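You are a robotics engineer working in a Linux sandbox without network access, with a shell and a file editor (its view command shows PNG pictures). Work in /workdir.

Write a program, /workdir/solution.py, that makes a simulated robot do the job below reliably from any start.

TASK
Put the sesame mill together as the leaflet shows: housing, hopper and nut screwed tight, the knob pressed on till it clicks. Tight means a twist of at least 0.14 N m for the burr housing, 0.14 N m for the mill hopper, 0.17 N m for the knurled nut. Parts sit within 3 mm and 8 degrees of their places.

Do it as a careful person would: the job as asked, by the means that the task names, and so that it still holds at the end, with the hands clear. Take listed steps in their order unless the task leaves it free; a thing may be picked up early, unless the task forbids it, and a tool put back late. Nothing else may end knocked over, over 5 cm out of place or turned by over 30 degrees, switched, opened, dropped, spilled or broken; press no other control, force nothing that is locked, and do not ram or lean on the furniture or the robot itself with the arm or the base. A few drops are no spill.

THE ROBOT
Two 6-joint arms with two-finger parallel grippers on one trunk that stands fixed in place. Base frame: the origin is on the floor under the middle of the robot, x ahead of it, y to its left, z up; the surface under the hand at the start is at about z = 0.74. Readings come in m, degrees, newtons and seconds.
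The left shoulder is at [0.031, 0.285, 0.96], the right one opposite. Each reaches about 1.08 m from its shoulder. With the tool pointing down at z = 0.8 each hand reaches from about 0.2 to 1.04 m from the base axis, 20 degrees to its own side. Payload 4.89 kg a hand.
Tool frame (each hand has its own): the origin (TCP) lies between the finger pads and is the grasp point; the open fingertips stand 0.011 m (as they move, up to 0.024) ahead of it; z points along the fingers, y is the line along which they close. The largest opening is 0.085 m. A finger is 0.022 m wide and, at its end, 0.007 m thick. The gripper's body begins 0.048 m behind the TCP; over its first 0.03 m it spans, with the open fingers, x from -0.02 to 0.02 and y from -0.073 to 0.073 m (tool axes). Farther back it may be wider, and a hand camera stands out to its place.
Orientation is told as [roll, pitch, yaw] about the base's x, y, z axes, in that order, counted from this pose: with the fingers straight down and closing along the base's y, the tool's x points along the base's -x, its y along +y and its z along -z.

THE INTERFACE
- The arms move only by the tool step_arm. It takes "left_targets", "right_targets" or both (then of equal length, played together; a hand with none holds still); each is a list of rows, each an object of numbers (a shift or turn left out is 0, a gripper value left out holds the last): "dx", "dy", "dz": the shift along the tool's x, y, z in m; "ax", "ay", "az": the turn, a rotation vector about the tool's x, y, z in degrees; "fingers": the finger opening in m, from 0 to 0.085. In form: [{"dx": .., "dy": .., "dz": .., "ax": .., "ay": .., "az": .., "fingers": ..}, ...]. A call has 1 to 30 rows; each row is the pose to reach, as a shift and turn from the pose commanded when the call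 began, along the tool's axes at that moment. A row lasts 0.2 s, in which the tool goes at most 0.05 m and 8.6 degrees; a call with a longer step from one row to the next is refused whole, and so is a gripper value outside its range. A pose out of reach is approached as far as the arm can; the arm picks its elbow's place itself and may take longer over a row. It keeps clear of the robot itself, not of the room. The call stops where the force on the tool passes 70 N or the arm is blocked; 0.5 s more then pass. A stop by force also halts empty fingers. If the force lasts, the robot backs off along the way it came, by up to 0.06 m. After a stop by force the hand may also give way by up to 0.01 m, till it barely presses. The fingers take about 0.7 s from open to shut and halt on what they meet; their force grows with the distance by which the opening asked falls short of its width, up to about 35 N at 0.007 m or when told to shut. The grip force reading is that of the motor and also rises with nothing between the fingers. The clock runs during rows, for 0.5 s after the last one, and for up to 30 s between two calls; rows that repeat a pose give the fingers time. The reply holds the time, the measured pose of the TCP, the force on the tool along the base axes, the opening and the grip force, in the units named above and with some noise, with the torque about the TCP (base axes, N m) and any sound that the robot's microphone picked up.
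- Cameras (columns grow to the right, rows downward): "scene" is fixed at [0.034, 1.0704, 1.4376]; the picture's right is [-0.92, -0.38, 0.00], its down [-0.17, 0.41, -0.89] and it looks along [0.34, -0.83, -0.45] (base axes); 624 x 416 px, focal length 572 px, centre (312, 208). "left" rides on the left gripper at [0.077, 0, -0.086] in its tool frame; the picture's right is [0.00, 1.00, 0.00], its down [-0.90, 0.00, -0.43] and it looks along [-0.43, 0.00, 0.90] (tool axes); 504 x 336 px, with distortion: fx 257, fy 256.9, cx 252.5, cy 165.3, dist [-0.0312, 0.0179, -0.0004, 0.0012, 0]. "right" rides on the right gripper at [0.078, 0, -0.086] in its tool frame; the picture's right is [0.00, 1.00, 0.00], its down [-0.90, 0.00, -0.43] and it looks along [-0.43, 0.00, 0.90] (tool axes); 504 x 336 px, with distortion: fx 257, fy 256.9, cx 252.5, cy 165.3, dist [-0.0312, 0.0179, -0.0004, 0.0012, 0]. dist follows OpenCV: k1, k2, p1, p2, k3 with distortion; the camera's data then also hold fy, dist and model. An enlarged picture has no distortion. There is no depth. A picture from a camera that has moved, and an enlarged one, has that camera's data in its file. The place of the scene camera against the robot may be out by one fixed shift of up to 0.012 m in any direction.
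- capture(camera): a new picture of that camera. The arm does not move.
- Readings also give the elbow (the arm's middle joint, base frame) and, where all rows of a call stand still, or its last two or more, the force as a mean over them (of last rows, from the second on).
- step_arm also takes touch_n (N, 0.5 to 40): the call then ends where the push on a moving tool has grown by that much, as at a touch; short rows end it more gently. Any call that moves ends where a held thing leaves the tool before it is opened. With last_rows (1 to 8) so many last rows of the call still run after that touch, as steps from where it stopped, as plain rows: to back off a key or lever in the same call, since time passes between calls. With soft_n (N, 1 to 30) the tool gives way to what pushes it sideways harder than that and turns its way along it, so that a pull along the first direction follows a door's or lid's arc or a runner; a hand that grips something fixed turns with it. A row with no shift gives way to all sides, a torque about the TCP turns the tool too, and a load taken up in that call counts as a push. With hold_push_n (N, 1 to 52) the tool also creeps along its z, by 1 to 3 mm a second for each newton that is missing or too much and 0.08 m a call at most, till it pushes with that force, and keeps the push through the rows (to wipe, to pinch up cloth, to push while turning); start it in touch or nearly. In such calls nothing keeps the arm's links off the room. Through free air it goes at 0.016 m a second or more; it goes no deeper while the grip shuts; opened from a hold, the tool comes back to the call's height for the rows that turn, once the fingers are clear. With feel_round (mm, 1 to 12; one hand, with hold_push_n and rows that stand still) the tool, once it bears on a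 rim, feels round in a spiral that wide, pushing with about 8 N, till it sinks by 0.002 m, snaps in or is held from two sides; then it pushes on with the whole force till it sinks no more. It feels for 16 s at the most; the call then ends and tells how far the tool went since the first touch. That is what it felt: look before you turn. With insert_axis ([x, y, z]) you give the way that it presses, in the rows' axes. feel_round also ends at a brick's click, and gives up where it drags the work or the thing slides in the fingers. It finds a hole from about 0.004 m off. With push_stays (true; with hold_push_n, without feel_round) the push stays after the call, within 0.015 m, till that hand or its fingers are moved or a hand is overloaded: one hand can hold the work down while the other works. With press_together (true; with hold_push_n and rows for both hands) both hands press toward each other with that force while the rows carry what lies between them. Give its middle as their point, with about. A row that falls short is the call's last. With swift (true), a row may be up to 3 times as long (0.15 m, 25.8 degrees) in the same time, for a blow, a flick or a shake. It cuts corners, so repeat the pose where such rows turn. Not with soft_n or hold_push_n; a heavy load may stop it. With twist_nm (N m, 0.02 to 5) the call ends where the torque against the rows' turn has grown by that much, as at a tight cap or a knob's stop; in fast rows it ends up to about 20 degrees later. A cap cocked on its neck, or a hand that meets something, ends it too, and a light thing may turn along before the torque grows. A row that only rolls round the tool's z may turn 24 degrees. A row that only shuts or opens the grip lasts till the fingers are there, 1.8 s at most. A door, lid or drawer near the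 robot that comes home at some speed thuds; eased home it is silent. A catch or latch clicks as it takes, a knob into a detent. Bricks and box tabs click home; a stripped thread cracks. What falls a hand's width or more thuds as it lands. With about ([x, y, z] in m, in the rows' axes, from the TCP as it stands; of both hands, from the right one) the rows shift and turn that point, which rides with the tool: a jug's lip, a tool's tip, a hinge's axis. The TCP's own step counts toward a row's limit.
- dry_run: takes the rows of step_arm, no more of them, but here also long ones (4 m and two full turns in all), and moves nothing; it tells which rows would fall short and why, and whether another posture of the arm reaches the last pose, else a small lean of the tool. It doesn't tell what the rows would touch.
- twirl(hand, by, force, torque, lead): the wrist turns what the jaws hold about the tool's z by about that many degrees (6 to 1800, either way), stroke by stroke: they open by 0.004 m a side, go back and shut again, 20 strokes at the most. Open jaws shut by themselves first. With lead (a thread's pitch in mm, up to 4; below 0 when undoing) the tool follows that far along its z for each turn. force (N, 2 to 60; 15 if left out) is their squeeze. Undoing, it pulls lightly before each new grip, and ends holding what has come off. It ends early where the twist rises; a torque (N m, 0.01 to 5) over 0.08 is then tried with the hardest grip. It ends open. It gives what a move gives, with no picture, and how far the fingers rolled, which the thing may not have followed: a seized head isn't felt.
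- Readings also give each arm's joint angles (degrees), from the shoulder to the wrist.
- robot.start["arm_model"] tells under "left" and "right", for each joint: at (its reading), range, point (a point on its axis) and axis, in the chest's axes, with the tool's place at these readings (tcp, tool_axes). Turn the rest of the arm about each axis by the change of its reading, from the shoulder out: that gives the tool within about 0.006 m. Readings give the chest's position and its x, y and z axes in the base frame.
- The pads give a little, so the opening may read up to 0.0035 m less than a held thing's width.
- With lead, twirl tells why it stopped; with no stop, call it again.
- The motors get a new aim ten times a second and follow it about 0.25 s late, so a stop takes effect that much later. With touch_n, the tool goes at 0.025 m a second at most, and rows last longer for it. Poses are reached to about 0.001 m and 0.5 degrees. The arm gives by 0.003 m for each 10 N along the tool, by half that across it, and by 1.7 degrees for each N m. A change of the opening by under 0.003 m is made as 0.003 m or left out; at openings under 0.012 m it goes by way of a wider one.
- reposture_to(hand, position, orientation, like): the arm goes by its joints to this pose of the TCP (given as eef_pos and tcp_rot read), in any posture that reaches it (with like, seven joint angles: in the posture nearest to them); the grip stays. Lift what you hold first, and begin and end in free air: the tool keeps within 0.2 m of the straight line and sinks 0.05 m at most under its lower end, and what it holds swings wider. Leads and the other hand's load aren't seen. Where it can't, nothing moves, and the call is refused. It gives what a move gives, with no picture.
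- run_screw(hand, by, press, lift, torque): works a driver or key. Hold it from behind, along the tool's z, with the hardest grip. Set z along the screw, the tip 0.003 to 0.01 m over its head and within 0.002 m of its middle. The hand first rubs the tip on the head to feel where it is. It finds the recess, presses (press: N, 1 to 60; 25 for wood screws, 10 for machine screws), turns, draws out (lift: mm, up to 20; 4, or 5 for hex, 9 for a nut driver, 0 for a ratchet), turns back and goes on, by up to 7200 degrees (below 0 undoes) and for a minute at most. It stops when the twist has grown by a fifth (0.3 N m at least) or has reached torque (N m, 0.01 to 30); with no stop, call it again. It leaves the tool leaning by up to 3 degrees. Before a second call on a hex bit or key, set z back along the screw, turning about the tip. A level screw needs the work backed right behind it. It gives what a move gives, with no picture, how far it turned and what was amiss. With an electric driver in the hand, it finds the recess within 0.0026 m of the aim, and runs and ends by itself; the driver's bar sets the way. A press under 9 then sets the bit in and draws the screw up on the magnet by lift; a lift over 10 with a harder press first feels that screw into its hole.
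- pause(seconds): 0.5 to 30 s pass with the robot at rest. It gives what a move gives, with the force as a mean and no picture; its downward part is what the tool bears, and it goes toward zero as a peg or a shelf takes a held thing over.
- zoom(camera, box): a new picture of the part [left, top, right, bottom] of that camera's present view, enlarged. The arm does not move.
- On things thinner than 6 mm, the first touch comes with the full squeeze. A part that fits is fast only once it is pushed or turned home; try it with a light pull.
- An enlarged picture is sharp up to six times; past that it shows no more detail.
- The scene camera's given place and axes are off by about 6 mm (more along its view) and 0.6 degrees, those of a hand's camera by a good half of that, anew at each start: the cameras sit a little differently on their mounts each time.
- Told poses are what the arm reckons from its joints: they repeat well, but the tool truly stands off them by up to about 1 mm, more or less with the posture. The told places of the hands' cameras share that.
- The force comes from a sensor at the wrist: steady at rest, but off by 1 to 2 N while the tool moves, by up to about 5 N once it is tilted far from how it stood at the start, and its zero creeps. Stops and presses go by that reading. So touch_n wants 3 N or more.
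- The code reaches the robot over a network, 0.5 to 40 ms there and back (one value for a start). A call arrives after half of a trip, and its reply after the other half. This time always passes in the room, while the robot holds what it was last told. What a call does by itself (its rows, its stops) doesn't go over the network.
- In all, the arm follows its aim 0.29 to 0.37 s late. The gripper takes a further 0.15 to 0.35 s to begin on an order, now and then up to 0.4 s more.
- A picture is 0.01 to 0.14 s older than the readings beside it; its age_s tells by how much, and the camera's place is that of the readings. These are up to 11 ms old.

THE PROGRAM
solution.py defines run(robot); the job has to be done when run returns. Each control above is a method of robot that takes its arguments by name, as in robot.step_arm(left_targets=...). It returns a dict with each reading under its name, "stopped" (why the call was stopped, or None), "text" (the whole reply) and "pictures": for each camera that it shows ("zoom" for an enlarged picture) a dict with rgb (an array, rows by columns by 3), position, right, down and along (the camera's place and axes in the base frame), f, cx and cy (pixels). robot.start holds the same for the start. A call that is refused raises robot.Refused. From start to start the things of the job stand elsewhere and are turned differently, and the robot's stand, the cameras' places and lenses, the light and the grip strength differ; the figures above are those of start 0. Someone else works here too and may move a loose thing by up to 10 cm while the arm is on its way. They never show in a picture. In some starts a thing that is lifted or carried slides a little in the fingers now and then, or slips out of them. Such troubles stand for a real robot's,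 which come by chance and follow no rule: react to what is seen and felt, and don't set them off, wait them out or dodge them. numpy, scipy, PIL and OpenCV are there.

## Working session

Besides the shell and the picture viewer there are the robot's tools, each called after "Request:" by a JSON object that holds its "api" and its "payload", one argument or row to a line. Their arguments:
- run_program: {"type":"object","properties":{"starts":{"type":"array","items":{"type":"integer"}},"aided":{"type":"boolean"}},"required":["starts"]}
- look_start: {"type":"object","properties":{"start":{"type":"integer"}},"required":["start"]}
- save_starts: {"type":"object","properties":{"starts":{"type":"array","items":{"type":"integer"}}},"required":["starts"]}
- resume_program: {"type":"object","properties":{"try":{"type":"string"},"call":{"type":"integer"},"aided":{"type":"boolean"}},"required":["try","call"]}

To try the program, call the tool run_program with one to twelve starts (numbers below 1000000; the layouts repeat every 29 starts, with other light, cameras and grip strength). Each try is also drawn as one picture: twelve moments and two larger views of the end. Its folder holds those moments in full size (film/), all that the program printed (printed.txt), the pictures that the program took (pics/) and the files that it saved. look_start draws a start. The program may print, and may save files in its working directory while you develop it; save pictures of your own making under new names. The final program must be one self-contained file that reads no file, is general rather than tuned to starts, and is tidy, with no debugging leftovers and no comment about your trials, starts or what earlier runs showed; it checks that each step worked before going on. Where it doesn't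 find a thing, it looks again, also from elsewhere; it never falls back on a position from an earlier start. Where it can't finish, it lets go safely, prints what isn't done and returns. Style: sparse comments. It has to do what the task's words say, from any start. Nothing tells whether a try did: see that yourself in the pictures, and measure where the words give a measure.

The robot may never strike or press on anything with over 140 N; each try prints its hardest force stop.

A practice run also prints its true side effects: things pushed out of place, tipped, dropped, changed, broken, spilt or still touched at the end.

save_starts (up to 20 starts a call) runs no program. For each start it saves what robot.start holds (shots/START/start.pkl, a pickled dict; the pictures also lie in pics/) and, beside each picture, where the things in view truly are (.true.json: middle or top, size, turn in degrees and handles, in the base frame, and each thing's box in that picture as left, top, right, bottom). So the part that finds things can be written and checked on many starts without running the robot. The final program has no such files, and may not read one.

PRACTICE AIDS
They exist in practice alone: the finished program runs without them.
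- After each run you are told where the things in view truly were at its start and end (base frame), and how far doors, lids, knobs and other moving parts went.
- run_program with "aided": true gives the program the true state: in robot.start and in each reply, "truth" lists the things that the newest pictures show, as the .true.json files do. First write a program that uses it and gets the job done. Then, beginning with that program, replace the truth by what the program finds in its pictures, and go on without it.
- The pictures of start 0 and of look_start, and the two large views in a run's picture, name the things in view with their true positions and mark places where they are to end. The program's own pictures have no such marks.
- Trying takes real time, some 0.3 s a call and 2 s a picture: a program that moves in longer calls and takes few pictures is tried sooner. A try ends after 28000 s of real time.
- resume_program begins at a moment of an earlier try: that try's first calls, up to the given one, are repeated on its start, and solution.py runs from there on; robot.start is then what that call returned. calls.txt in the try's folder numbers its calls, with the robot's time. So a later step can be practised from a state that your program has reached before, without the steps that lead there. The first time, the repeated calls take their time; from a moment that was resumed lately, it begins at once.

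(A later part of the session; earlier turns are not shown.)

```bash
cd /workdir && wc -l src/*.py && cat src/shapes.py src/search.py
```

```text
  110 src/dev.py
   28 src/devmove.py
  137 src/hand.py
  612 src/job.py
  143 src/kin.py
  120 src/scene.py
  266 src/search.py
  139 src/shapes.py
   93 src/survey.py
  154 src/vision.py
 1802 total


def outline(corners, closed=True, gap=1.0):
    """Points and tangents along a polyline."""
    corners = np.array(corners, float)
    ends = np.roll(corners, -1, 0)
    pieces = []
    for a, b in list(zip(corners, ends))[:None if closed else -1]:
        n = int(np.linalg.norm(b - a) / gap + 0.5) or 1
        pieces.append(np.c_[a + np.outer((np.arange(n) + 0.5) / n, b - a), np.tile(unit(b - a), (n, 1))])
    return np.vstack(pieces)


def loop(r, z, x=0.0, wave=0.0, lobes=0):
    a = np.linspace(0, 2 * np.pi, int(np.clip(4 * r + 12, 6 * lobes, 72)), endpoint=False)
    r = r + wave * np.cos(lobes * a)
    points = np.c_[x + r * np.cos(a), r * np.sin(a), z + 0 * a]
    return np.c_[points, unit(np.roll(points, -1, 0) - np.roll(points, 1, 0))]


def hexagon(flats, z):
    a = np.radians(np.arange(30, 390, 60))
    return outline(np.c_[np.c_[np.cos(a), np.sin(a)] * flats / np.sqrt(3), z + 0 * a], gap=0.7)


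def crank_arm(z):
    return outline([(11, -5.75, z), (73.3, -5.75, z), (73.3, 5.75, z), (11, 5.75, z)], False, 1.5)


def both_ends(edges):
    return np.vstack([edges, edges * [-1, -1, 1, -1, -1, 1]])


class Shape:
    """A turned part in mm: its half section (r, z) counter-clockwise, the circles that show, and its key edges from above and below."""

    def __init__(self, section, rims, keys=(), period=0, under=None, opaque=None, rounded=np.inf, lobed=False):
        self.section = np.array(section) * MM
        self.radius, self.height = self.section.max(0)
        self.middle = UP * self.height / 2
        self.reach = np.hypot(self.radius, self.height / 2)
        self.period, self.lobed = period, lobed
        scale = [MM] * 3 + [1] * 3
        self.rims = np.vstack([loop(r, z) for r, z in rims]) * scale
        self.keys, self.under = (np.vstack([np.empty((0, 6)), *edges]) * scale for edges in (keys, under or keys))
        filled = np.zeros((600, 300), np.uint8)
        for polygon in opaque or [section]:
            cv2.fillPoly(filled, [np.int32(np.round(np.array(polygon) * 5)) + [0, 10]], 1)
        self.filled = cv2.erode(filled, np.ones((5, 5), np.uint8)) > 0
        flanks = outline(self.section, gap=1.5 * MM)
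        self.flanks = flanks[flanks[:, 3] > 0.2]
        self.skin = np.array([spin(UP, 137.5 * k) @ [r, 0, z] for k, (r, z, _, _) in enumerate(flanks) if r > 0.25 * self.radius])
        self.bends = np.vstack([np.empty((0, 10))] + [
            np.c_[loop(*here) * scale, np.tile(np.r_[np.subtract(here, before), np.subtract(after, here)], (len(loop(*here)), 1))]
            for before, here, after in zip(section, section[1:], section[2:]) if here[1] >= rounded and after[1] > here[1]])

    def hides(self, points, eye):
        rays = unit(eye - points)
        nearest = ((self.middle - points) * rays).sum(1, keepdims=True)
        start = np.maximum(nearest - self.reach, 0)
        t = start + np.maximum(nearest + self.reach - start, 0) * np.linspace(0, 1, 40)
        x, y, z = (points[:, None, k] + t * rays[:, None, k] for k in range(3))
        rows = np.clip(z * 5000 + 10.5, 0, 599).astype(int)
        return self.filled[rows, np.minimum(np.hypot(x, y) * 5000 + 0.5, 299).astype(int)].any(1)

    def edges(self, eye, keyed):
        """Points and tangents of the edges seen from eye, all in the part's frame."""
        r, z, dr, dz = self.flanks.T
        c = (r + dr / dz * (eye[2] - z)) / max(np.hypot(*eye[:2]), 1e-6)
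        r, z, dr, dz, c = np.tile(np.array([r, z, dr, dz, c])[:, abs(c) < 0.97], 2)
        a = np.arctan2(eye[1], eye[0]) + np.arccos(c) * np.repeat([1, -1], len(c) // 2)
        sides = np.c_[r * np.cos(a), r * np.sin(a), z, dr * np.cos(a), dr * np.sin(a), dz]
        ray = eye - self.bends[:, :3]
        out = (ray[:, :2] * unit(self.bends[:, :2])).sum(1, keepdims=True)
        grazed = (out * self.bends[:, 7::2] - ray[:, 2:] * self.bends[:, 6::2]).prod(1) < 0
        keys = self.keys if eye[2] > 0 else self.under
        found = keys if keyed and self.lobed else np.vstack([self.rims, sides, self.bends[grazed, :6]] + [keys] * keyed)
        return found[~self.hides(found[:, :3], eye)]


PIN = 68 * MM
SHAPES = {
    'cup': Shape(
        [(0, 0), (42.8, 0), (42.4, 6.5), (30.5, 14), (29, 38), (25.3, 38), (25.3, 45.2), (24.4, 46), (21, 46), (21, 8), (0, 8)],
        [(42.9, 0.5), (42.4, 6.5), (30.5, 14), (29, 38), (25.3, 45.2), (24.4, 46), (20.98, 46)]),
    'housing': Shape(
        [(25.7, 0), (29.2, 0), (28.8, 22), (25.3, 22), (25.3, 29.2), (24.4, 30), (21, 30), (21, 14.2), (16.5, 14.2),
         (16.5, 8), (25.7, 8)],
        [(29.2, 0), (29, 8), (28.8, 22), (25.3, 29.2), (24.4, 30), (21, 30), (16.5, 14.2), (16.5, 8), (7, 12.2), (4.2, 12.2), (25.7, 0)],
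        [both_ends(outline([(21, s * 4.5, 30), (24.6, s * 4.5, 30)], False, 0.25)) for s in (-1, 1)]
        + [edges[abs(edges[:, 1]) > 5] for edges in (loop(24.4, 30), loop(25.3, 29.2))]
        + [outline(np.array([(7.5, s * 1.8, 12), (16, s * 1.8, 12)]) @ spin(UP, -a), False, 0.5) for s in (-1, 1) for a in (90, 210, 330)], 360),
    'shaft': Shape(
        [(0, 0), (2, 0), (3, 1), (3, 11), (7, 11), (7, 13.7), (3.8, 13.7), (3.8, 93.5), (2.9, 96.5), (2.9, 106), (2, 107.5),
         (0, 107.5)],
        [(1.7, 0.2), (7, 11.9), (7, 13.5), (2, 107.5), (2.9, 106)], [hexagon(7, 93.5)], 60),
    'tip': Shape(
        [(0, 88), (3.5, 88), (3.5, 93.5), (2.9, 96.5), (2.9, 106), (2, 107.5), (0, 107.5)], [(2, 107.5), (2.9, 106)], [hexagon(7, 93.5)], 60),
    'cone': Shape(
        [(4, 0), (12, 0), (12, 1.5), (8.9, 12.9), (8.7, 25.3), (8, 26.3), (4, 26.3)], [(12.4, 1.5), (9, 25.3), (4.05, 26.3), (4.05, 0)],
        [hexagon(7.7, 26.3), loop(9, 25.3, wave=-0.5, lobes=6), loop(9.3, 12.9, wave=-0.5, lobes=6), loop(12.4, 1.5, wave=0.45, lobes=12)],
        60, lobed=True),
    'ring': Shape(
        [(13.5, 0), (20.4, 0), (20.4, 24), (17, 24)], [(20.4, 1), (20.2, 23.9), (16.95, 24), (13.6, 0.8)],
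        [both_ends(outline([(20.3, -3, z), (24.3, -3, z), (24.3, 3, z), (20.3, 3, z)], False, 0.6)) for z in (9, 15)], 180),
    'sleeve': Shape(
        [(4.4, 0), (6.9, 0), (7.45, 0.8), (7.45, 44.2), (7, 45), (4.4, 45)], [(7.4, 0.8), (7.15, 44.9), (4.9, 45), (4.9, 0)]),
    'hopper': Shape(
        [(25.7, 0), (29.2, 0), (29, 49.4), (28.2, 50), (25.7, 50)],
        [(29.2, 0), (29.2, 7), (29, 49.5), (25.7, 50), (25.7, 19.2), (25.7, 16.4), (18, 19.2), (18, 16.4), (25.7, 0)],
        opaque=[[(25.7, 0), (29.2, 0), (29.2, 7), (25.7, 7)], [(18, 16.4), (25.7, 16.4), (25.7, 19.2), (18, 19.2)]]),
    'lid': Shape(
        [(8, 0), (24, 0), (25.2, 1.2), (25.2, 7), (29, 7), (29, 15.4), (27.5, 17), (8, 17)],
        [(24, 0), (29, 7), (29, 15.4), (27.5, 17), (8, 17), (8, 0)]),
    'crank': Shape(
        [(4, 0), (9.5, 0), (9.5, 12.3), (4, 12.3)], [(9.5, 0), (9.5, 12.3), (4.05, 12.3), (4.05, 0)],
        [hexagon(7.7, 12.3), loop(2.6, 17.5, 68), crank_arm(3.5)], 360, [hexagon(7.7, 0), crank_arm(0)]),
    'nut': Shape(
        [(3, 0), (6.9, 0), (12.1, 3.4), (12.1, 13.1), (10.9, 15.1), (4.8, 17), (0, 17), (0, 13), (3, 13)],
        [(12.1, 3.4), (12.1, 13.1), (10.9, 15.1), (6.9, 0), (3.5, 0)]),
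    'knob': Shape(
        [(3.2, 0), (7.8, 0), (11.1, 12), (11.8, 16), (12, 24), (9, 28.3), (5, 29.5), (0, 30), (0, 15), (3.2, 15)],
        [(7.8, 0), (4, 0)], rounded=5),
}


def tip(opening):
    """How far the fingertips stand ahead of the TCP."""
    return np.interp(opening, [0, 0.012, 0.024, 0.04, 0.058, 0.07, 0.085], [24, 24.2, 23.7, 22.3, 19.3, 15.9, 10.7]) * MM


def finger_boxes(opening):
    """Low and high corners of pads and knuckles in the tool's frame."""
    y, z = opening / 2, tip(opening)
    boxes = np.array([[(-0.011, y, z - 0.038), (0.011, y + 0.007, z)],
                      [(-0.008, y, z - 0.038), (0.008, y + 0.014, z - 0.009)],
                      [(-0.019, y + 0.001, -0.06), (0.019, y + 0.018, z - 0.038)],
                      [(-0.014, y, -0.08), (0.014, 0.058 + 0.35 * y, z - 0.046)]])
    return np.vstack([boxes, np.sort(boxes * [1, -1, 1], 1)])


# the tilts at which a loose part comes to rest, the small ones on a board's edge
TILTS = {
    'cup': (0,), 'housing': (0, 11, 22), 'shaft': (0,), 'cone': (0,), 'ring': (0, 12, 24), 'sleeve': (0, 90), 'hopper': (0, 11, 22),
    'lid': (0, 11, 22), 'crank': (0,), 'nut': (0,), 'knob': (0, 56, 83)}
# the further ones after a fall
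FALLEN = {'housing': (90, 180), 'shaft': (92,), 'cone': (98, 180), 'ring': (90, 180), 'hopper': (90, 180), 'lid': (90, 180), 'nut': (90, 180),
          'crank': (184,)}

# how far ahead the rows of survey poses begin, and how far aside they run
SURVEYS = (0, 0.27), (0.06, 0.42), (0.03, 0.2)
# yaw, pitch, distance and angle above the picture's middle; the first six within reach are used
CALIBRATION_VIEWS = ((0, 28, 0.25, 10), (0, 0, 0.2, 22), (-90, 0, 0.205, 0), (-90, 0, 0.2, 22), (90, 0, 0.205, 0), (90, 0, 0.2, 22),
                     (0, 15, 0.2, 22), (45, 20, 0.22, 15), (-45, 20, 0.22, 15), (0, 10, 0.22, 0), (-60, 20, 0.24, 0), (60, 20, 0.24, 0))


def middle_of(name, T):
    return apply(T, SHAPES[name].middle)


def lies(T):
    return tilt_of(T) > 40


def best_of(scored):
    return max(scored, key=lambda entry: entry[0])


class Search(Scene):
    """Finding and measuring the parts with the hands' cameras."""

    def __init__(self, robot):
        super().__init__(robot)
        self.upset = set()
        self.front = None
        self.mistakes = []

    def calibrate(self, hand):
        """Learns how the camera sits on its mount from views of the cup's mouth. The first hand gives the table's height, the second adopts it."""
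        cup = SHAPES['cup']
        mouth = loop(20.98, 46) * ([MM] * 3 + [1] * 3)
        seen = []
        self.park(self.other(hand))
        for yaw, pitch, distance, above in CALIBRATION_VIEWS:
            top = apply(self.parts['cup'], UP * cup.height)
            view = hand.viewpoint(top, facing(yaw, pitch), distance, above)
            if len(seen) == 6 or not self.clear(hand, view):
                continue
            self.travel(hand, view)
            shot = hand.shoot(top, 0.04 if seen else 0.055)
            starts = (shifted(self.parts['cup'], unit(shot.eye - top) * nearer * MM) for nearer in range(-15, 16, 5))
            poses = (fit(cup, slide(cup, T, [shot], 0.022, 0.001)[1], [shot], [3, 3, 3, 0.5, 0.5, 1]) for T in starts)
            quality, T = best_of((match(cup, T, [shot]), T) for T in poses)
            note('calibrate', 'cup', [shot], T, 'match %.2f' % quality, quality > 0.5)  # DEV
            if quality < 0.35:
                raise Failure('the cup is not where it was')
            if not seen:
                self.parts['cup'] = pose((*T[:2, 3], self.table))
            points = apply(T, mouth[:, :3])
            _, pixels, normals = shot.traced(points[shot.shows(points)], mouth[shot.shows(points), 3:])
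            offsets, clear = shot.edge_offsets(pixels, normals, 2.5)
            seen.append((shot, (pixels + normals * offsets[:, None])[clear > 0.3]))

        def gaps(x):
            hand.misfit = x[:6] * MM
            found = [x[:6] * 0.03, [0.1 * (x[8] - top[2] / MM)]]
            for shot, pixels in seen:
                shot.camera = hand.camera(shot.tool)
                found.append(np.linalg.norm(shot.on_level(pixels, x[8] * MM)[:, :2] / MM - x[6:8], axis=1) - 20.98)
            return np.concatenate(found)

        best = least_squares(gaps, np.r_[hand.misfit, top] / MM, loss='soft_l1', f_scale=0.15)
        print('calibrate', hand.name, len(seen), best.x.round(2), round(np.percentile(abs(gaps(best.x)), 90), 3))  # DEV
        if np.percentile(abs(gaps(best.x)), 90) > 0.6 or len(seen) < 4:
            hand.misfit = np.zeros(6)
            raise Failure(f'the views of the {hand.name} camera do not agree')
        foot = best.x[6:] * MM - UP * cup.height
        if self.other(hand).misfit.any():
            hand.sag = foot[2] - self.table
            hand.now, hand.aim = (shifted(T, -UP * hand.sag) for T in (hand.now, hand.aim))
        else:
            self.table = foot[2]
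        self.parts['cup'] = pose((*foot[:2], self.table))

    def survey(self, ahead, aside):
        """Wide shots from high up, in rows that end well short of the wall behind the leaflet."""
        farthest = max(self.parts['cup'][0, 3] + 0.2 if 'cup' in self.parts else 0, 0.62)
        shots = []
        for hand in sorted(self.hands, key=lambda hand: hand.side * hand.aim[1, 3]):
            for x in np.arange(0.27 + ahead, min(farthest, 0.85), 0.14)[::-1 if hand.aim[0, 3] > 0.45 else 1]:
                view = pose((x, hand.side * aside, self.table + 0.32), DOWN)
                if self.clear(hand, view):
                    self.travel(hand, view)
                    shots.append(hand.shoot())
        note('survey', '', shots, None, quiet=True)  # DEV
        return Chart(shots, self.table)

    def furnish(self, chart):
        """Takes the boards, the middle of the table's front edge, the leaflet and the wall from the chart."""
        self.boards = [(*B[:2, 3], yaw_of(B)) for B in map(chart.board, (1, -1))]
        x, y, _ = np.transpose(self.boards)
        self.front = np.array([chart.front_edge(x.min(), y.mean()), y.mean()])
        edge = shifted(chart.leaflet(self.parts['cup'][:3, 3]), UP * self.table)
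        self.fixtures = [Solid(edge @ pose(axes=posture(36, 0)) @ pose((0.1, 0, 0.165)), 0.1, 0.21, 0.165),
                         Solid(pose((edge[0, 3] + 1.27, 0, 1)), 1, 3, 3)]
        print('boards', np.round(self.boards, 3).tolist(), 'leaflet', ptxt(edge), 'front', self.front)  # DEV

    def on_table(self, points, margin=0.0):
        return (abs(points[..., :2] - self.front - [TABLE[0], 0]) < np.array(TABLE) - margin).all(-1)

    def searchable(self, chart):
        if not self.boards:
            return np.ones(chart.corners.shape, bool)
        leaflet = self.fixtures[0].distance(chart.cells.reshape(-1, 3) + UP * 0.05).reshape(chart.corners.shape) < 0.03
        return self.on_table(chart.cells) & ~leaflet

    def tilts(self, name):
        return [TILTS[name], FALLEN[name]] if name in self.upset and name in FALLEN else [TILTS[name]]

    def guesses(self, name, middle, tilts, rough=False):
        """Poses in which a loose part may rest with its middle over that point."""
        shape, found = SHAPES[name], []
        r, z = (shape.section - [0, shape.height / 2]).T
        for tilt in tilts:
            leaning = 0 < tilt < 60
            levels = [self.table] * (not rough) if leaning else self.levels(middle, 0 if rough else 0.03)
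            step = 360 if tilt in (0, 180) else 6 if name == 'shaft' else 30 if tilt < 40 or rough and name != 'sleeve' else 15
            if name == 'shaft' and tilt == 0:
                levels = [level for level in levels if level > self.table]
            if name == 'crank':
                step, levels = 10, [self.table + 0.019] + levels * (not rough or name in self.upset)
            height = (r * np.sin(np.radians(tilt)) - z * np.cos(np.radians(tilt))).max()
            found += [pose((*middle[:2], level + height), posture(tilt, heading)) @ pose(-shape.middle)
                      for level in levels for heading in range(0, 360, step)]
        return found

    def near(self, name, point):
        return [(SHAPES[other], T) for other, T in self.parts.items() if other != name and np.linalg.norm(T[:2, 3] - point[:2]) < 0.09]

    def candidates(self, name, shot, middle, radius, step, count):
        """The poses round a point that suit an enlarged picture best."""
        shape, keyed, others = SHAPES[name], name == 'crank', self.near(name, middle)
        found = []
        for tilts in self.tilts(name):
            tried = sorted((slide(shape, T, [shot], radius, step, keyed, others) for T in self.guesses(name, middle, tilts)), key=lambda t: -t[0])
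            found += [fit(shape, T, [shot], [3, 3, 3, 6, 6, 6], keyed, others) for _, T in tried[:count]]
        return found

    def taken(self, name, T):
        """Whether a known part is in the way of this pose."""
        points = points_of(name, T)
        return any(solid.distance(points).min() < -0.003 for other, at in self.parts.items() for solid in solids_of(other, at))

    def trust(self, name, T):
        """0 for a pose that the part cannot have; less than 1 where it was looked for in vain."""
        middle = middle_of(name, T)
        if self.taken(name, T) or self.boards and not self.on_table(middle, -0.005):
            return 0.0
        return 0.85 ** sum(name == other and np.linalg.norm(middle - place) < 0.015 for other, place in self.mistakes)

    def leads(self, chart, names):
        """Likely poses of the parts in the wide shots, the likeliest first."""
        found = []
        for spot in chart.spots(self.searchable(chart), 60):
            shots = chart.nearest(spot)
            for name in names * bool(shots):
                shape = SHAPES[name]
                radius = max(0.014 + 0.7 * shape.radius, 0.02)
                poses = self.guesses(name, spot, sum(self.tilts(name), ()), True)
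                # a lying shaft stands out by its collar
                poses = [T @ pose((0, 0, 0.04)) if name == 'shaft' and lies(T) else T for T in poses]
                tried = [slide(shape, T, shots, radius, 0.002, name == 'crank') for T in poses]
                found += [(value * likeness(name, T, shots), name, T) for value, T in sorted(tried, key=lambda t: -t[0])[:1]]
        return [lead for lead in sorted(found, key=lambda lead: -lead[0]) if lead[0] > 0.08]

    def glance(self, chart, point, names):
        """Enlarges a place from two survey poses; returns the merit and pose of each of the parts if it were there."""
        wide = chart.nearest(point)
        hand = self.left if wide[0].tool[1, 3] > 0 else self.right
        shots = []
        for view in [shot.tool for shot in chart.nearest(point, None) if shot.tool[1, 3] * hand.side > 0][:2]:
            self.travel(hand, view)
            shots.append(hand.shoot(point, 0.07 if {'shaft', 'crank'} & set(names) else 0.05))
        found = []
        for name in names:
            shape, keyed, others = SHAPES[name], name == 'crank', self.near(name, point)
            poses = (fit(shape, T, shots, [3, 3, 5, 6, 6, 6], keyed, others) for T in self.candidates(name, shots[0], point, 0.018, 0.0015, 3))
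            found.append(best_of([(0, None)] + [(match(shape, T, shots, keyed, others) * np.sqrt(likeness(name, T, wide)) * self.trust(name, T), T)
                                                for T in poses]))
        k = max(range(len(names)), key=lambda k: found[k][0])  # DEV
        note('glance', names[k], shots, found[k][1], ' '.join('%s %.2f' % (n, f[0]) for n, f in sorted(zip(names, found), key=lambda e: -e[1][0])[:3]) + ' @%.4f,%.4f,%.4f' % tuple(point))  # DEV
        return found

    def assign(self, names, glances, least):
        """Gives each part the place that suits it, at most one part to a place; returns their merits."""
        merits = np.array([[merit for merit, _ in found] for found in glances])
        given = {}
        for name in names:
            self.parts.pop(name, None)
        for row, column in zip(*linear_sum_assignment(merits * (merits > least), maximize=True)):
            merit, T = glances[row][column]
            if merit > least:
                given[names[column]] = merit
                self.parts[names[column]] = pose((*T[:2, 3], self.table)) if names[column] == 'cup' else T
        return given

    def find(self, names):
        """Searches the table for those of the parts whose places are not known, if need be again from elsewhere."""
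        for attempt, least in enumerate((0.4, 0.37, 0.33)):
            missing = [name for name in names if name not in self.parts]
            if not missing:
                return
            chart = self.survey(*SURVEYS[(attempt + len(self.mistakes) // 2) % 3])
            if 'cup' in self.parts and not self.boards:
                self.furnish(chart)
            points, glances, unsure = [], [], missing
            for value, name, T in self.leads(chart, missing):
                if not unsure or len(points) > len(missing) + 8:
                    break
                point = middle_of(name, T)
                fresh = all(np.linalg.norm(point - before) > 0.012 for before in points) and self.trust(name, T)
                if fresh and (name in unsure or value > 0.45) and chart.nearest(point):
                    points.append(point)
                    glances.append(self.glance(chart, point, missing))
                    merits = self.assign(missing, glances, least)
                    unsure = [name for name in missing if merits.get(name, 0) < 0.5]

    def view_from_above(self, hand, point, distance, above=18):
        views = (hand.viewpoint(point, facing(yaw * hand.side, pitch), distance + more, above)
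                 for more in (0, 0.04, 0.1) for pitch in (0, 15, -15) for yaw in (0, 45, -45, 90, -90, 135, -135))
        for view in views:
            if self.clear(hand, view):
                return view
        raise Failure(f'the {hand.name} arm cannot look there')

    def locate(self, hand, name):
        """Measures a part from two sides of the place where it was last seen."""
        shape, before, keyed = SHAPES[name], self.parts[name], name == 'crank'
        middle, others = middle_of(name, before), self.near(name, before[:3, 3])
        top, tall = middle + UP * shape.height / 2 * abs(before[2, 2]), name == 'shaft' and not lies(before)
        self.travel(hand, self.view_from_above(hand, top, 0.165))
        shots = [hand.shoot(top, 0.024) if tall else hand.shoot(middle, 0.06 if keyed else shape.reach + 0.012)]
        poses = self.candidates(name, shots[0], middle, 0.012, 0.0008, 8)
        if not poses:
            del self.parts[name]
            raise Failure(f'the {name} is not where it was')
        self.travel(hand, self.view_from_above(hand, middle, 0.19 + tall * shape.height / 2, -3))
        shots.append(hand.shoot(middle, 0.06 if keyed else shape.reach + 0.008))
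        poses = [fit(shape, T, shots, [3, 3, 5, 6, 6, 6], keyed, others) for T in poses]
        T = max(poses, key=lambda T: match(shape, T, shots, keyed, others) - 0.03 * (tilt_of(T) > 140))
        free = T  # DEV
        if tilt_of(T) < 6.5:
            foot = middle_of(name, T) - shape.middle
            starts = [pose((*foot[:2], z), spin(UP, yaw_of(T))) for z in [foot[2], *self.levels(foot, 0.03)] if abs(z - foot[2]) < 0.005]
            poses = [fit(shape, start, shots, [2, 2, 1, 0.01, 0.01, 1], keyed, others) for start in starts]
            T = max(poses, key=lambda T: match(shape, T, shots, keyed, others))
        if shape.period:
            T = fit(shape, find_key(shape, T, shots, others), shots, [1, 1, 1, 0.01, 0.01, 3], True, others, (0.7, 0.4, 0.3), T[:3, :3])
        quality = [match(shape, T, [shot], True, others) for shot in shots]
        note('locate', name, shots, T, 'match %.2f %.2f free %s' % (*quality, ptxt(free)))  # DEV
        self.parts[name] = T
        if min(quality) < 0.3 or np.mean(quality) < (0.36 if name in self.upset else 0.42):
            del self.parts[name]
            self.mistakes.append((name, middle))
            raise Failure(f'the {name} is not where it was')
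```

```bash
cd /workdir && cat src/vision.py src/hand.py
```

```text
class Shot:
    """A picture with the pose of its camera, and of the tool whose fingers may be in the way."""

    def __init__(self, picture, camera, tool, opening):
        self.f, self.centre = picture['f'], np.array([picture['cx'], picture['cy']])
        self.rgb = picture['rgb']
        if np.any(picture.get('dist', 0)):
            matrix = np.array([[self.f, 0, picture['cx']], [0, picture['fy'], picture['cy']], [0, 0, 1]])
            self.rgb = cv2.undistort(self.rgb, matrix, np.array(picture['dist'], float))
        self.camera, self.tool, self.opening = camera, tool, opening
        self.size = np.array(self.rgb.shape[1::-1])
        self.cache = {}

    @property
    def eye(self):
        return self.camera[:3, 3]

    def project(self, points):
        q = (points - self.eye) @ self.camera[:3, :3]
        return self.centre + self.f * q[..., :2] / np.maximum(q[..., 2:], 0.01)

    def on_level(self, pixels, z):
        rays = np.insert((pixels - self.centre) / self.f, 2, 1, -1) @ self.camera[:3, :3].T
        return self.eye + rays * (z - self.eye[2]) / np.minimum(rays[..., 2:], -1e-3)

    def scale(self, point):
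        return self.f / np.linalg.norm(point - self.eye)

    def behind_fingers(self, points):
        eye = apply(inv(self.tool), self.eye)
        rays = apply(inv(self.tool), points) - eye + 1e-9
        t = (finger_boxes(self.opening)[:, :, None] - eye) / rays
        enter = t.min(1).max(-1)
        return ((enter < t.max(1).min(-1)) & (enter < 0.995)).any(0)

    def shows(self, points):
        pixels = self.project(points)
        return ((pixels > 3) & (pixels < self.size - 4)).all(-1) & ~self.behind_fingers(points)

    def smooth(self, blur):
        if blur not in self.cache:
            self.cache[blur] = cv2.GaussianBlur(self.rgb.astype(np.float32), (0, 0), blur)
        return self.cache[blur]

    def grain(self, blur):
        """Edge direction as a doubled angle; its length nears 1 on clear edges."""
        if ('grain', blur) not in self.cache:
            gx, gy = (cv2.Sobel(self.smooth(blur), -1, *order, scale=0.125) for order in ((1, 0), (0, 1)))
            xx, yy, xy = (gx * gx).sum(2), (gy * gy).sum(2), (gx * gy).sum(2)
            self.cache['grain', blur] = np.dstack([xx - yy, 2 * xy]) / (xx + yy + (5 / blur) ** 2)[..., None]
        return self.cache['grain', blur]

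    def edges(self, shape, T, keyed=False, others=()):
        """The visible edge points of a part at pose T, their pixels and their normals in the picture."""
        local = shape.edges(apply(inv(T), self.eye), keyed)
        points, tangents = apply(T, local[:, :3]), local[:, 3:] @ T[:3, :3].T
        seen = self.shows(points)
        for other, at in others:
            seen &= ~other.hides(apply(inv(at), points), apply(inv(at), self.eye))
        return self.traced(points[seen], tangents[seen])

    def traced(self, points, tangents):
        pixels = self.project(points)
        return points, pixels, unit(self.project(points + tangents * 1e-4) - pixels)[:, ::-1] * [1, -1]

    def agreement(self, pixels, normals, blur):
        """Per point, how well the picture shows an edge with this normal, from -1 to 1."""
        doubled = np.stack([normals[..., 0] ** 2 - normals[..., 1] ** 2, 2 * normals[..., 0] * normals[..., 1]], -1)
        return (sample(self.grain(blur), pixels) * doubled).sum(-1)

    def edge_offsets(self, pixels, normals, spread):
        """Distance along each normal to the likeliest edge, and how clear that edge is."""
        pitch = max(0.6, spread / 4)
        steps = np.arange(-11, 12) * pitch
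        colours = sample(self.smooth(1 if spread < 5 else 2), pixels[:, None] + steps[:, None] * normals[:, None])
        slope = np.linalg.norm(colours[:, 2:] - colours[:, :-2], axis=2)
        before, here, after = slope[:, :-2], slope[:, 1:-1], slope[:, 2:]
        merit = np.sqrt(here) * np.exp(-0.5 * (steps[2:-2] / spread) ** 2) * ((here >= before) & (here > after))
        best = np.arange(len(pixels)), merit.argmax(1)
        a, b, c = before[best], here[best], after[best]
        offsets = steps[2:-2][best[1]] + pitch * np.clip(0.5 * (a - c) / np.minimum(a - 2 * b + c, -1e-6), -0.5, 0.5)
        return offsets, (merit[best] > 0) * b * b / (b * b + 60 * pitch ** 2)


def sample(image, pixels):
    if pixels.size == 0:
        return np.zeros(pixels.shape[:-1] + image.shape[2:])
    grid = np.float32(pixels.reshape(len(pixels), -1, 2))
    return cv2.remap(image, grid, None, cv2.INTER_LINEAR).reshape(pixels.shape[:-1] + image.shape[2:])


def match(shape, T, shots, keyed=False, others=(), blur=1, least=0):
    """The mean agreement along the visible edges, counted over at least so many points."""
    values = np.concatenate([s.agreement(*s.edges(shape, T, keyed, others)[1:], blur) for s in shots])
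    return values.sum() / max(len(values) + 10, least)


def fit(shape, start, shots, slack, keyed=False, others=(), spreads=(2, 1.2, 0.7, 0.4, 0.3, 0.25), frame=np.eye(3), pivot=None):
    """Pull a part's pose onto the edges in the pictures; slack is the expected error along and about frame, in mm and degrees."""
    weight = np.diag(1 / (np.array(slack) * np.repeat([MM, np.pi / 180], 3)) ** 2)
    pivot = shape.middle if pivot is None else pivot
    T, moved = start, np.zeros(6)
    for spread in spreads:
        centre = apply(T, pivot)
        rows, gaps, trust = [], [], []
        for shot in shots:
            points, pixels, normals = shot.edges(shape, T, keyed, others)
            scale = shot.scale(centre)
            offsets, clear = shot.edge_offsets(pixels, normals, max(spread * MM * scale, 1.2))
            push = np.stack([((shot.project(points + 1e-4 * axis) - pixels) * normals).sum(1) for axis in frame.T], 1) * 1e4
            rows.append(np.c_[push, np.cross((points - centre) @ frame, push)] / scale)
            gaps.append(offsets / scale)
            trust.append(clear)
        rows, gaps, trust = np.vstack(rows), np.concatenate(gaps), np.concatenate(trust)
        step, noise = np.zeros(6), spread * MM
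        for _ in range(4):
            w = trust / (1 + ((gaps - rows @ step) / (0.6 * noise)) ** 2) / noise ** 2
            step = np.linalg.solve(rows.T * w @ rows + weight, rows.T * w @ gaps - weight @ moved)
        moved += step
        R = spin(frame @ step[3:], 180 / np.pi) @ T[:3, :3]
        T = pose(centre + frame @ step[:3] - R @ pivot, R)
    return T


def slide(shape, T, shots, radius, step=0.8 * MM, keyed=False, others=()):
    """Try a pose at all level shifts within radius; returns the best match and the pose there."""
    ticks = np.arange(-int(radius / step), int(radius / step) + 1) * step
    shifts = np.stack(np.meshgrid(ticks, ticks, [0]), -1).reshape(-1, 1, 3)
    values, count = np.zeros(len(shifts)), 10
    for shot in shots:
        points, _, normals = shot.edges(shape, T, keyed, others)
        every = len(points) // 100 + 1
        blur = max(round(0.6 * step * shot.scale(T[:3, 3])), 1)
        values += shot.agreement(shot.project(points[::every] + shifts), normals[::every], blur).sum(1)
        count += len(points[::every])
    return values.max() / count, shifted(T, shifts[values.argmax(), 0])


def find_key(shape, T, shots, others=()):
    """Turn a part about its axis to where its slots, lugs, hexagon or arm show best."""
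    turns = np.arange(-shape.period / 2, shape.period / 2, 1.5)
    values = np.zeros(len(turns))
    for k, turn in enumerate(turns):
        at = T @ pose(axes=spin(UP, turn))
        points, tangents = apply(at, shape.keys[:, :3]), shape.keys[:, 3:] @ at[:3, :3].T
        for shot in shots:
            seen = shot.shows(points)
            for other, place in [(shape, at), *others]:
                seen &= ~other.hides(apply(inv(place), points), apply(inv(place), shot.eye))
            values[k] += shot.agreement(*shot.traced(points[seen], tangents[seen])[1:], 1).sum()
    values = sum(np.roll(values, k) * w for k, w in zip(range(-2, 3), (1, 2, 3, 2, 1)))
    return T @ pose(axes=spin(UP, turns[values.argmax()]))


class Failure(Exception):
    """A step that did not work."""


class Dropped(Failure):
    """The held part has left the fingers."""

    def __init__(self, hand, name):
        super().__init__(f'the {name} slipped out')
        self.hand = hand


class Hand:
    """One arm with its gripper and camera."""

    def __init__(self, robot, name):
        self.robot, self.name = robot, name
        self.side = 1 if name == 'left' else -1
        self.links = Linkage(robot.start['arm_model'][name], np.array(robot.start['chest position']))
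        self.sag = 0.0
        self.read(robot.start)
        self.aim = self.now
        picture = robot.start['pictures'][name]
        self.mount = inv(self.now) @ pose(picture['position'], camera_axes(picture))
        self.lens = picture['f'], np.array([picture['cx'], picture['cy']]), np.array(picture['rgb'].shape[1::-1])
        self.misfit = np.zeros(6)
        self.part, self.held, self.width = None, np.eye(4), 0.0
        self.snapped = False

    def read(self, reply):
        position, turns, self.force, self.torque, opening = (
            np.array(reply[f'{self.name}_{key}'], float) for key in ('eef_pos', 'tcp_rot', 'wrist_force', 'torque', 'gripper_width'))
        self.now = pose(position - UP * self.sag, Rotation.from_euler('xyz', turns, degrees=True).as_matrix() @ DOWN)
        self.opening = float(opening)

    @property
    def yaw(self):
        return yaw_of(self.now @ pose(axes=DOWN))

    @property
    def load(self):
        return self.now @ self.held

    def follow(self, path, fingers=None, pace=1.0, rest=0, **options):
        """Moves through the poses; returns why it was stopped, or None."""
        steps, A = [], self.aim
        for B in path:
            turn = turn_of(A[:3, :3].T @ B[:3, :3])
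            most = 22 if np.hypot(*turn[:2]) < 1e-3 and np.allclose(A[:3, 3], B[:3, 3], atol=1e-6) else 8.4
            n = int(max(np.linalg.norm(B[:3, 3] - A[:3, 3]) / 0.045, np.linalg.norm(turn) / most) / pace) + 1
            steps += [between(A, B, (k + 1) / n) for k in range(n)]
            A = B
        steps += [A] * rest
        for first in range(0, len(steps), 30):
            rows = []
            for B in steps[first:first + 30]:
                step = inv(self.aim) @ B
                rows.append(dict(zip(('dx', 'dy', 'dz', 'ax', 'ay', 'az'), np.r_[step[:3, 3], turn_of(step[:3, :3])].tolist())))
                if fingers is not None:
                    rows[-1]['fingers'] = float(np.clip(fingers, 0, 0.085))
            reply = self.robot.step_arm(**{f'{self.name}_targets': rows}, **options)
            self.read(reply)
            self.snapped |= any(line.startswith('heard') and ('snap' in line or 'click' in line) for line in reply['text'].splitlines())
            stopped = reply['stopped']
            astray = stopped or 'hold_push_n' in options or np.linalg.norm(self.now[:3, 3] - B[:3, 3]) > 0.004
            self.aim = self.now if astray else B
            if stopped and self.part and 'left the tool' in stopped:
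                self.read(self.robot.pause(seconds=1))
            if self.part and fingers is None and self.opening < self.width - 0.005:
                name, self.part = self.part, None
                self.grip(self.width + 0.012)
                raise Dropped(self, name)
            if stopped:
                return stopped
        return None

    def grip(self, opening):
        self.follow([self.aim], opening)

    def push(self, force, rows=3):
        self.follow([self.aim] * rows, hold_push_n=force)

    def roll(self, degrees, **options):
        """Turns clockwise about the tool's axis; returns whether the twist stopped it, and how far it got."""
        before = self.yaw
        stopped = self.follow([self.aim @ pose(axes=spin(UP, a)) for a in (degrees / 2, degrees)], **options)
        return bool(stopped), (before - self.yaw + 30) % 360 - 30

    def ease(self):
        """Takes off a push, whose aim lies deeper than the tool by the arm's give."""
        if self.force[2] > 4:
            self.follow([backed(self.aim, self.force[2] * 0.45 * MM)], rest=1)
            self.aim = self.now

    def settle(self, B):
        """Takes out the small error that a move leaves."""
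        for _ in range(2):
            error = inv(self.now) @ B
            if np.linalg.norm(error[:3, 3]) < 0.25 * MM and np.linalg.norm(turn_of(error[:3, :3])) < 0.25:
                break
            self.aim = self.now
            self.follow([B], rest=1)
        self.aim = B

    def camera(self, tool):
        return tool @ self.mount @ pose(self.misfit[:3], spin(self.misfit[3:], 180 / np.pi))

    def viewpoint(self, point, axes, distance, above=18):
        """The tool pose with these axes from which the point shows that many degrees above the picture's middle."""
        camera = self.camera(pose(axes=axes))
        ray = camera[:3, :3] @ [0, -np.sin(np.radians(above)), np.cos(np.radians(above))]
        return pose(point - distance * ray - camera[:3, 3], axes)

    def shoot(self, point=None, radius=None):
        """A whole picture, or an enlarged one of a ball round the point."""
        if point is None:
            picture = self.robot.capture(camera=self.name)['pictures'][self.name]
        else:
            f, centre, size = self.lens
            q = apply(inv(self.camera(self.now)), point)
            half = np.clip(f * radius * np.linalg.norm(q) / q[2] ** 2, size[1] / 12, size[1] / 2.2) * size / size[1]
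            middle = np.clip(centre + f * q[:2] / max(q[2], 0.01), half, size - half)
            box = np.round(np.r_[middle - half, middle + half]).astype(int).tolist()
            picture = self.robot.zoom(camera=self.name, box=box)['pictures']['zoom']
        tool = pose(self.now[:3, 3], camera_axes(picture) @ self.mount[:3, :3].T)
        return Shot(picture, self.camera(tool), tool, self.opening)


def camera_axes(picture):
    return Rotation.from_matrix(np.column_stack([picture['right'], picture['down'], picture['along']])).as_matrix()


def facing(yaw=0.0, pitch=0.0):
    """Tool axes: pointing down, pitched toward the camera's side by so many degrees, then turned about the vertical."""
    return spin(UP, yaw) @ spin([0, 1, 0], -pitch) @ DOWN
```

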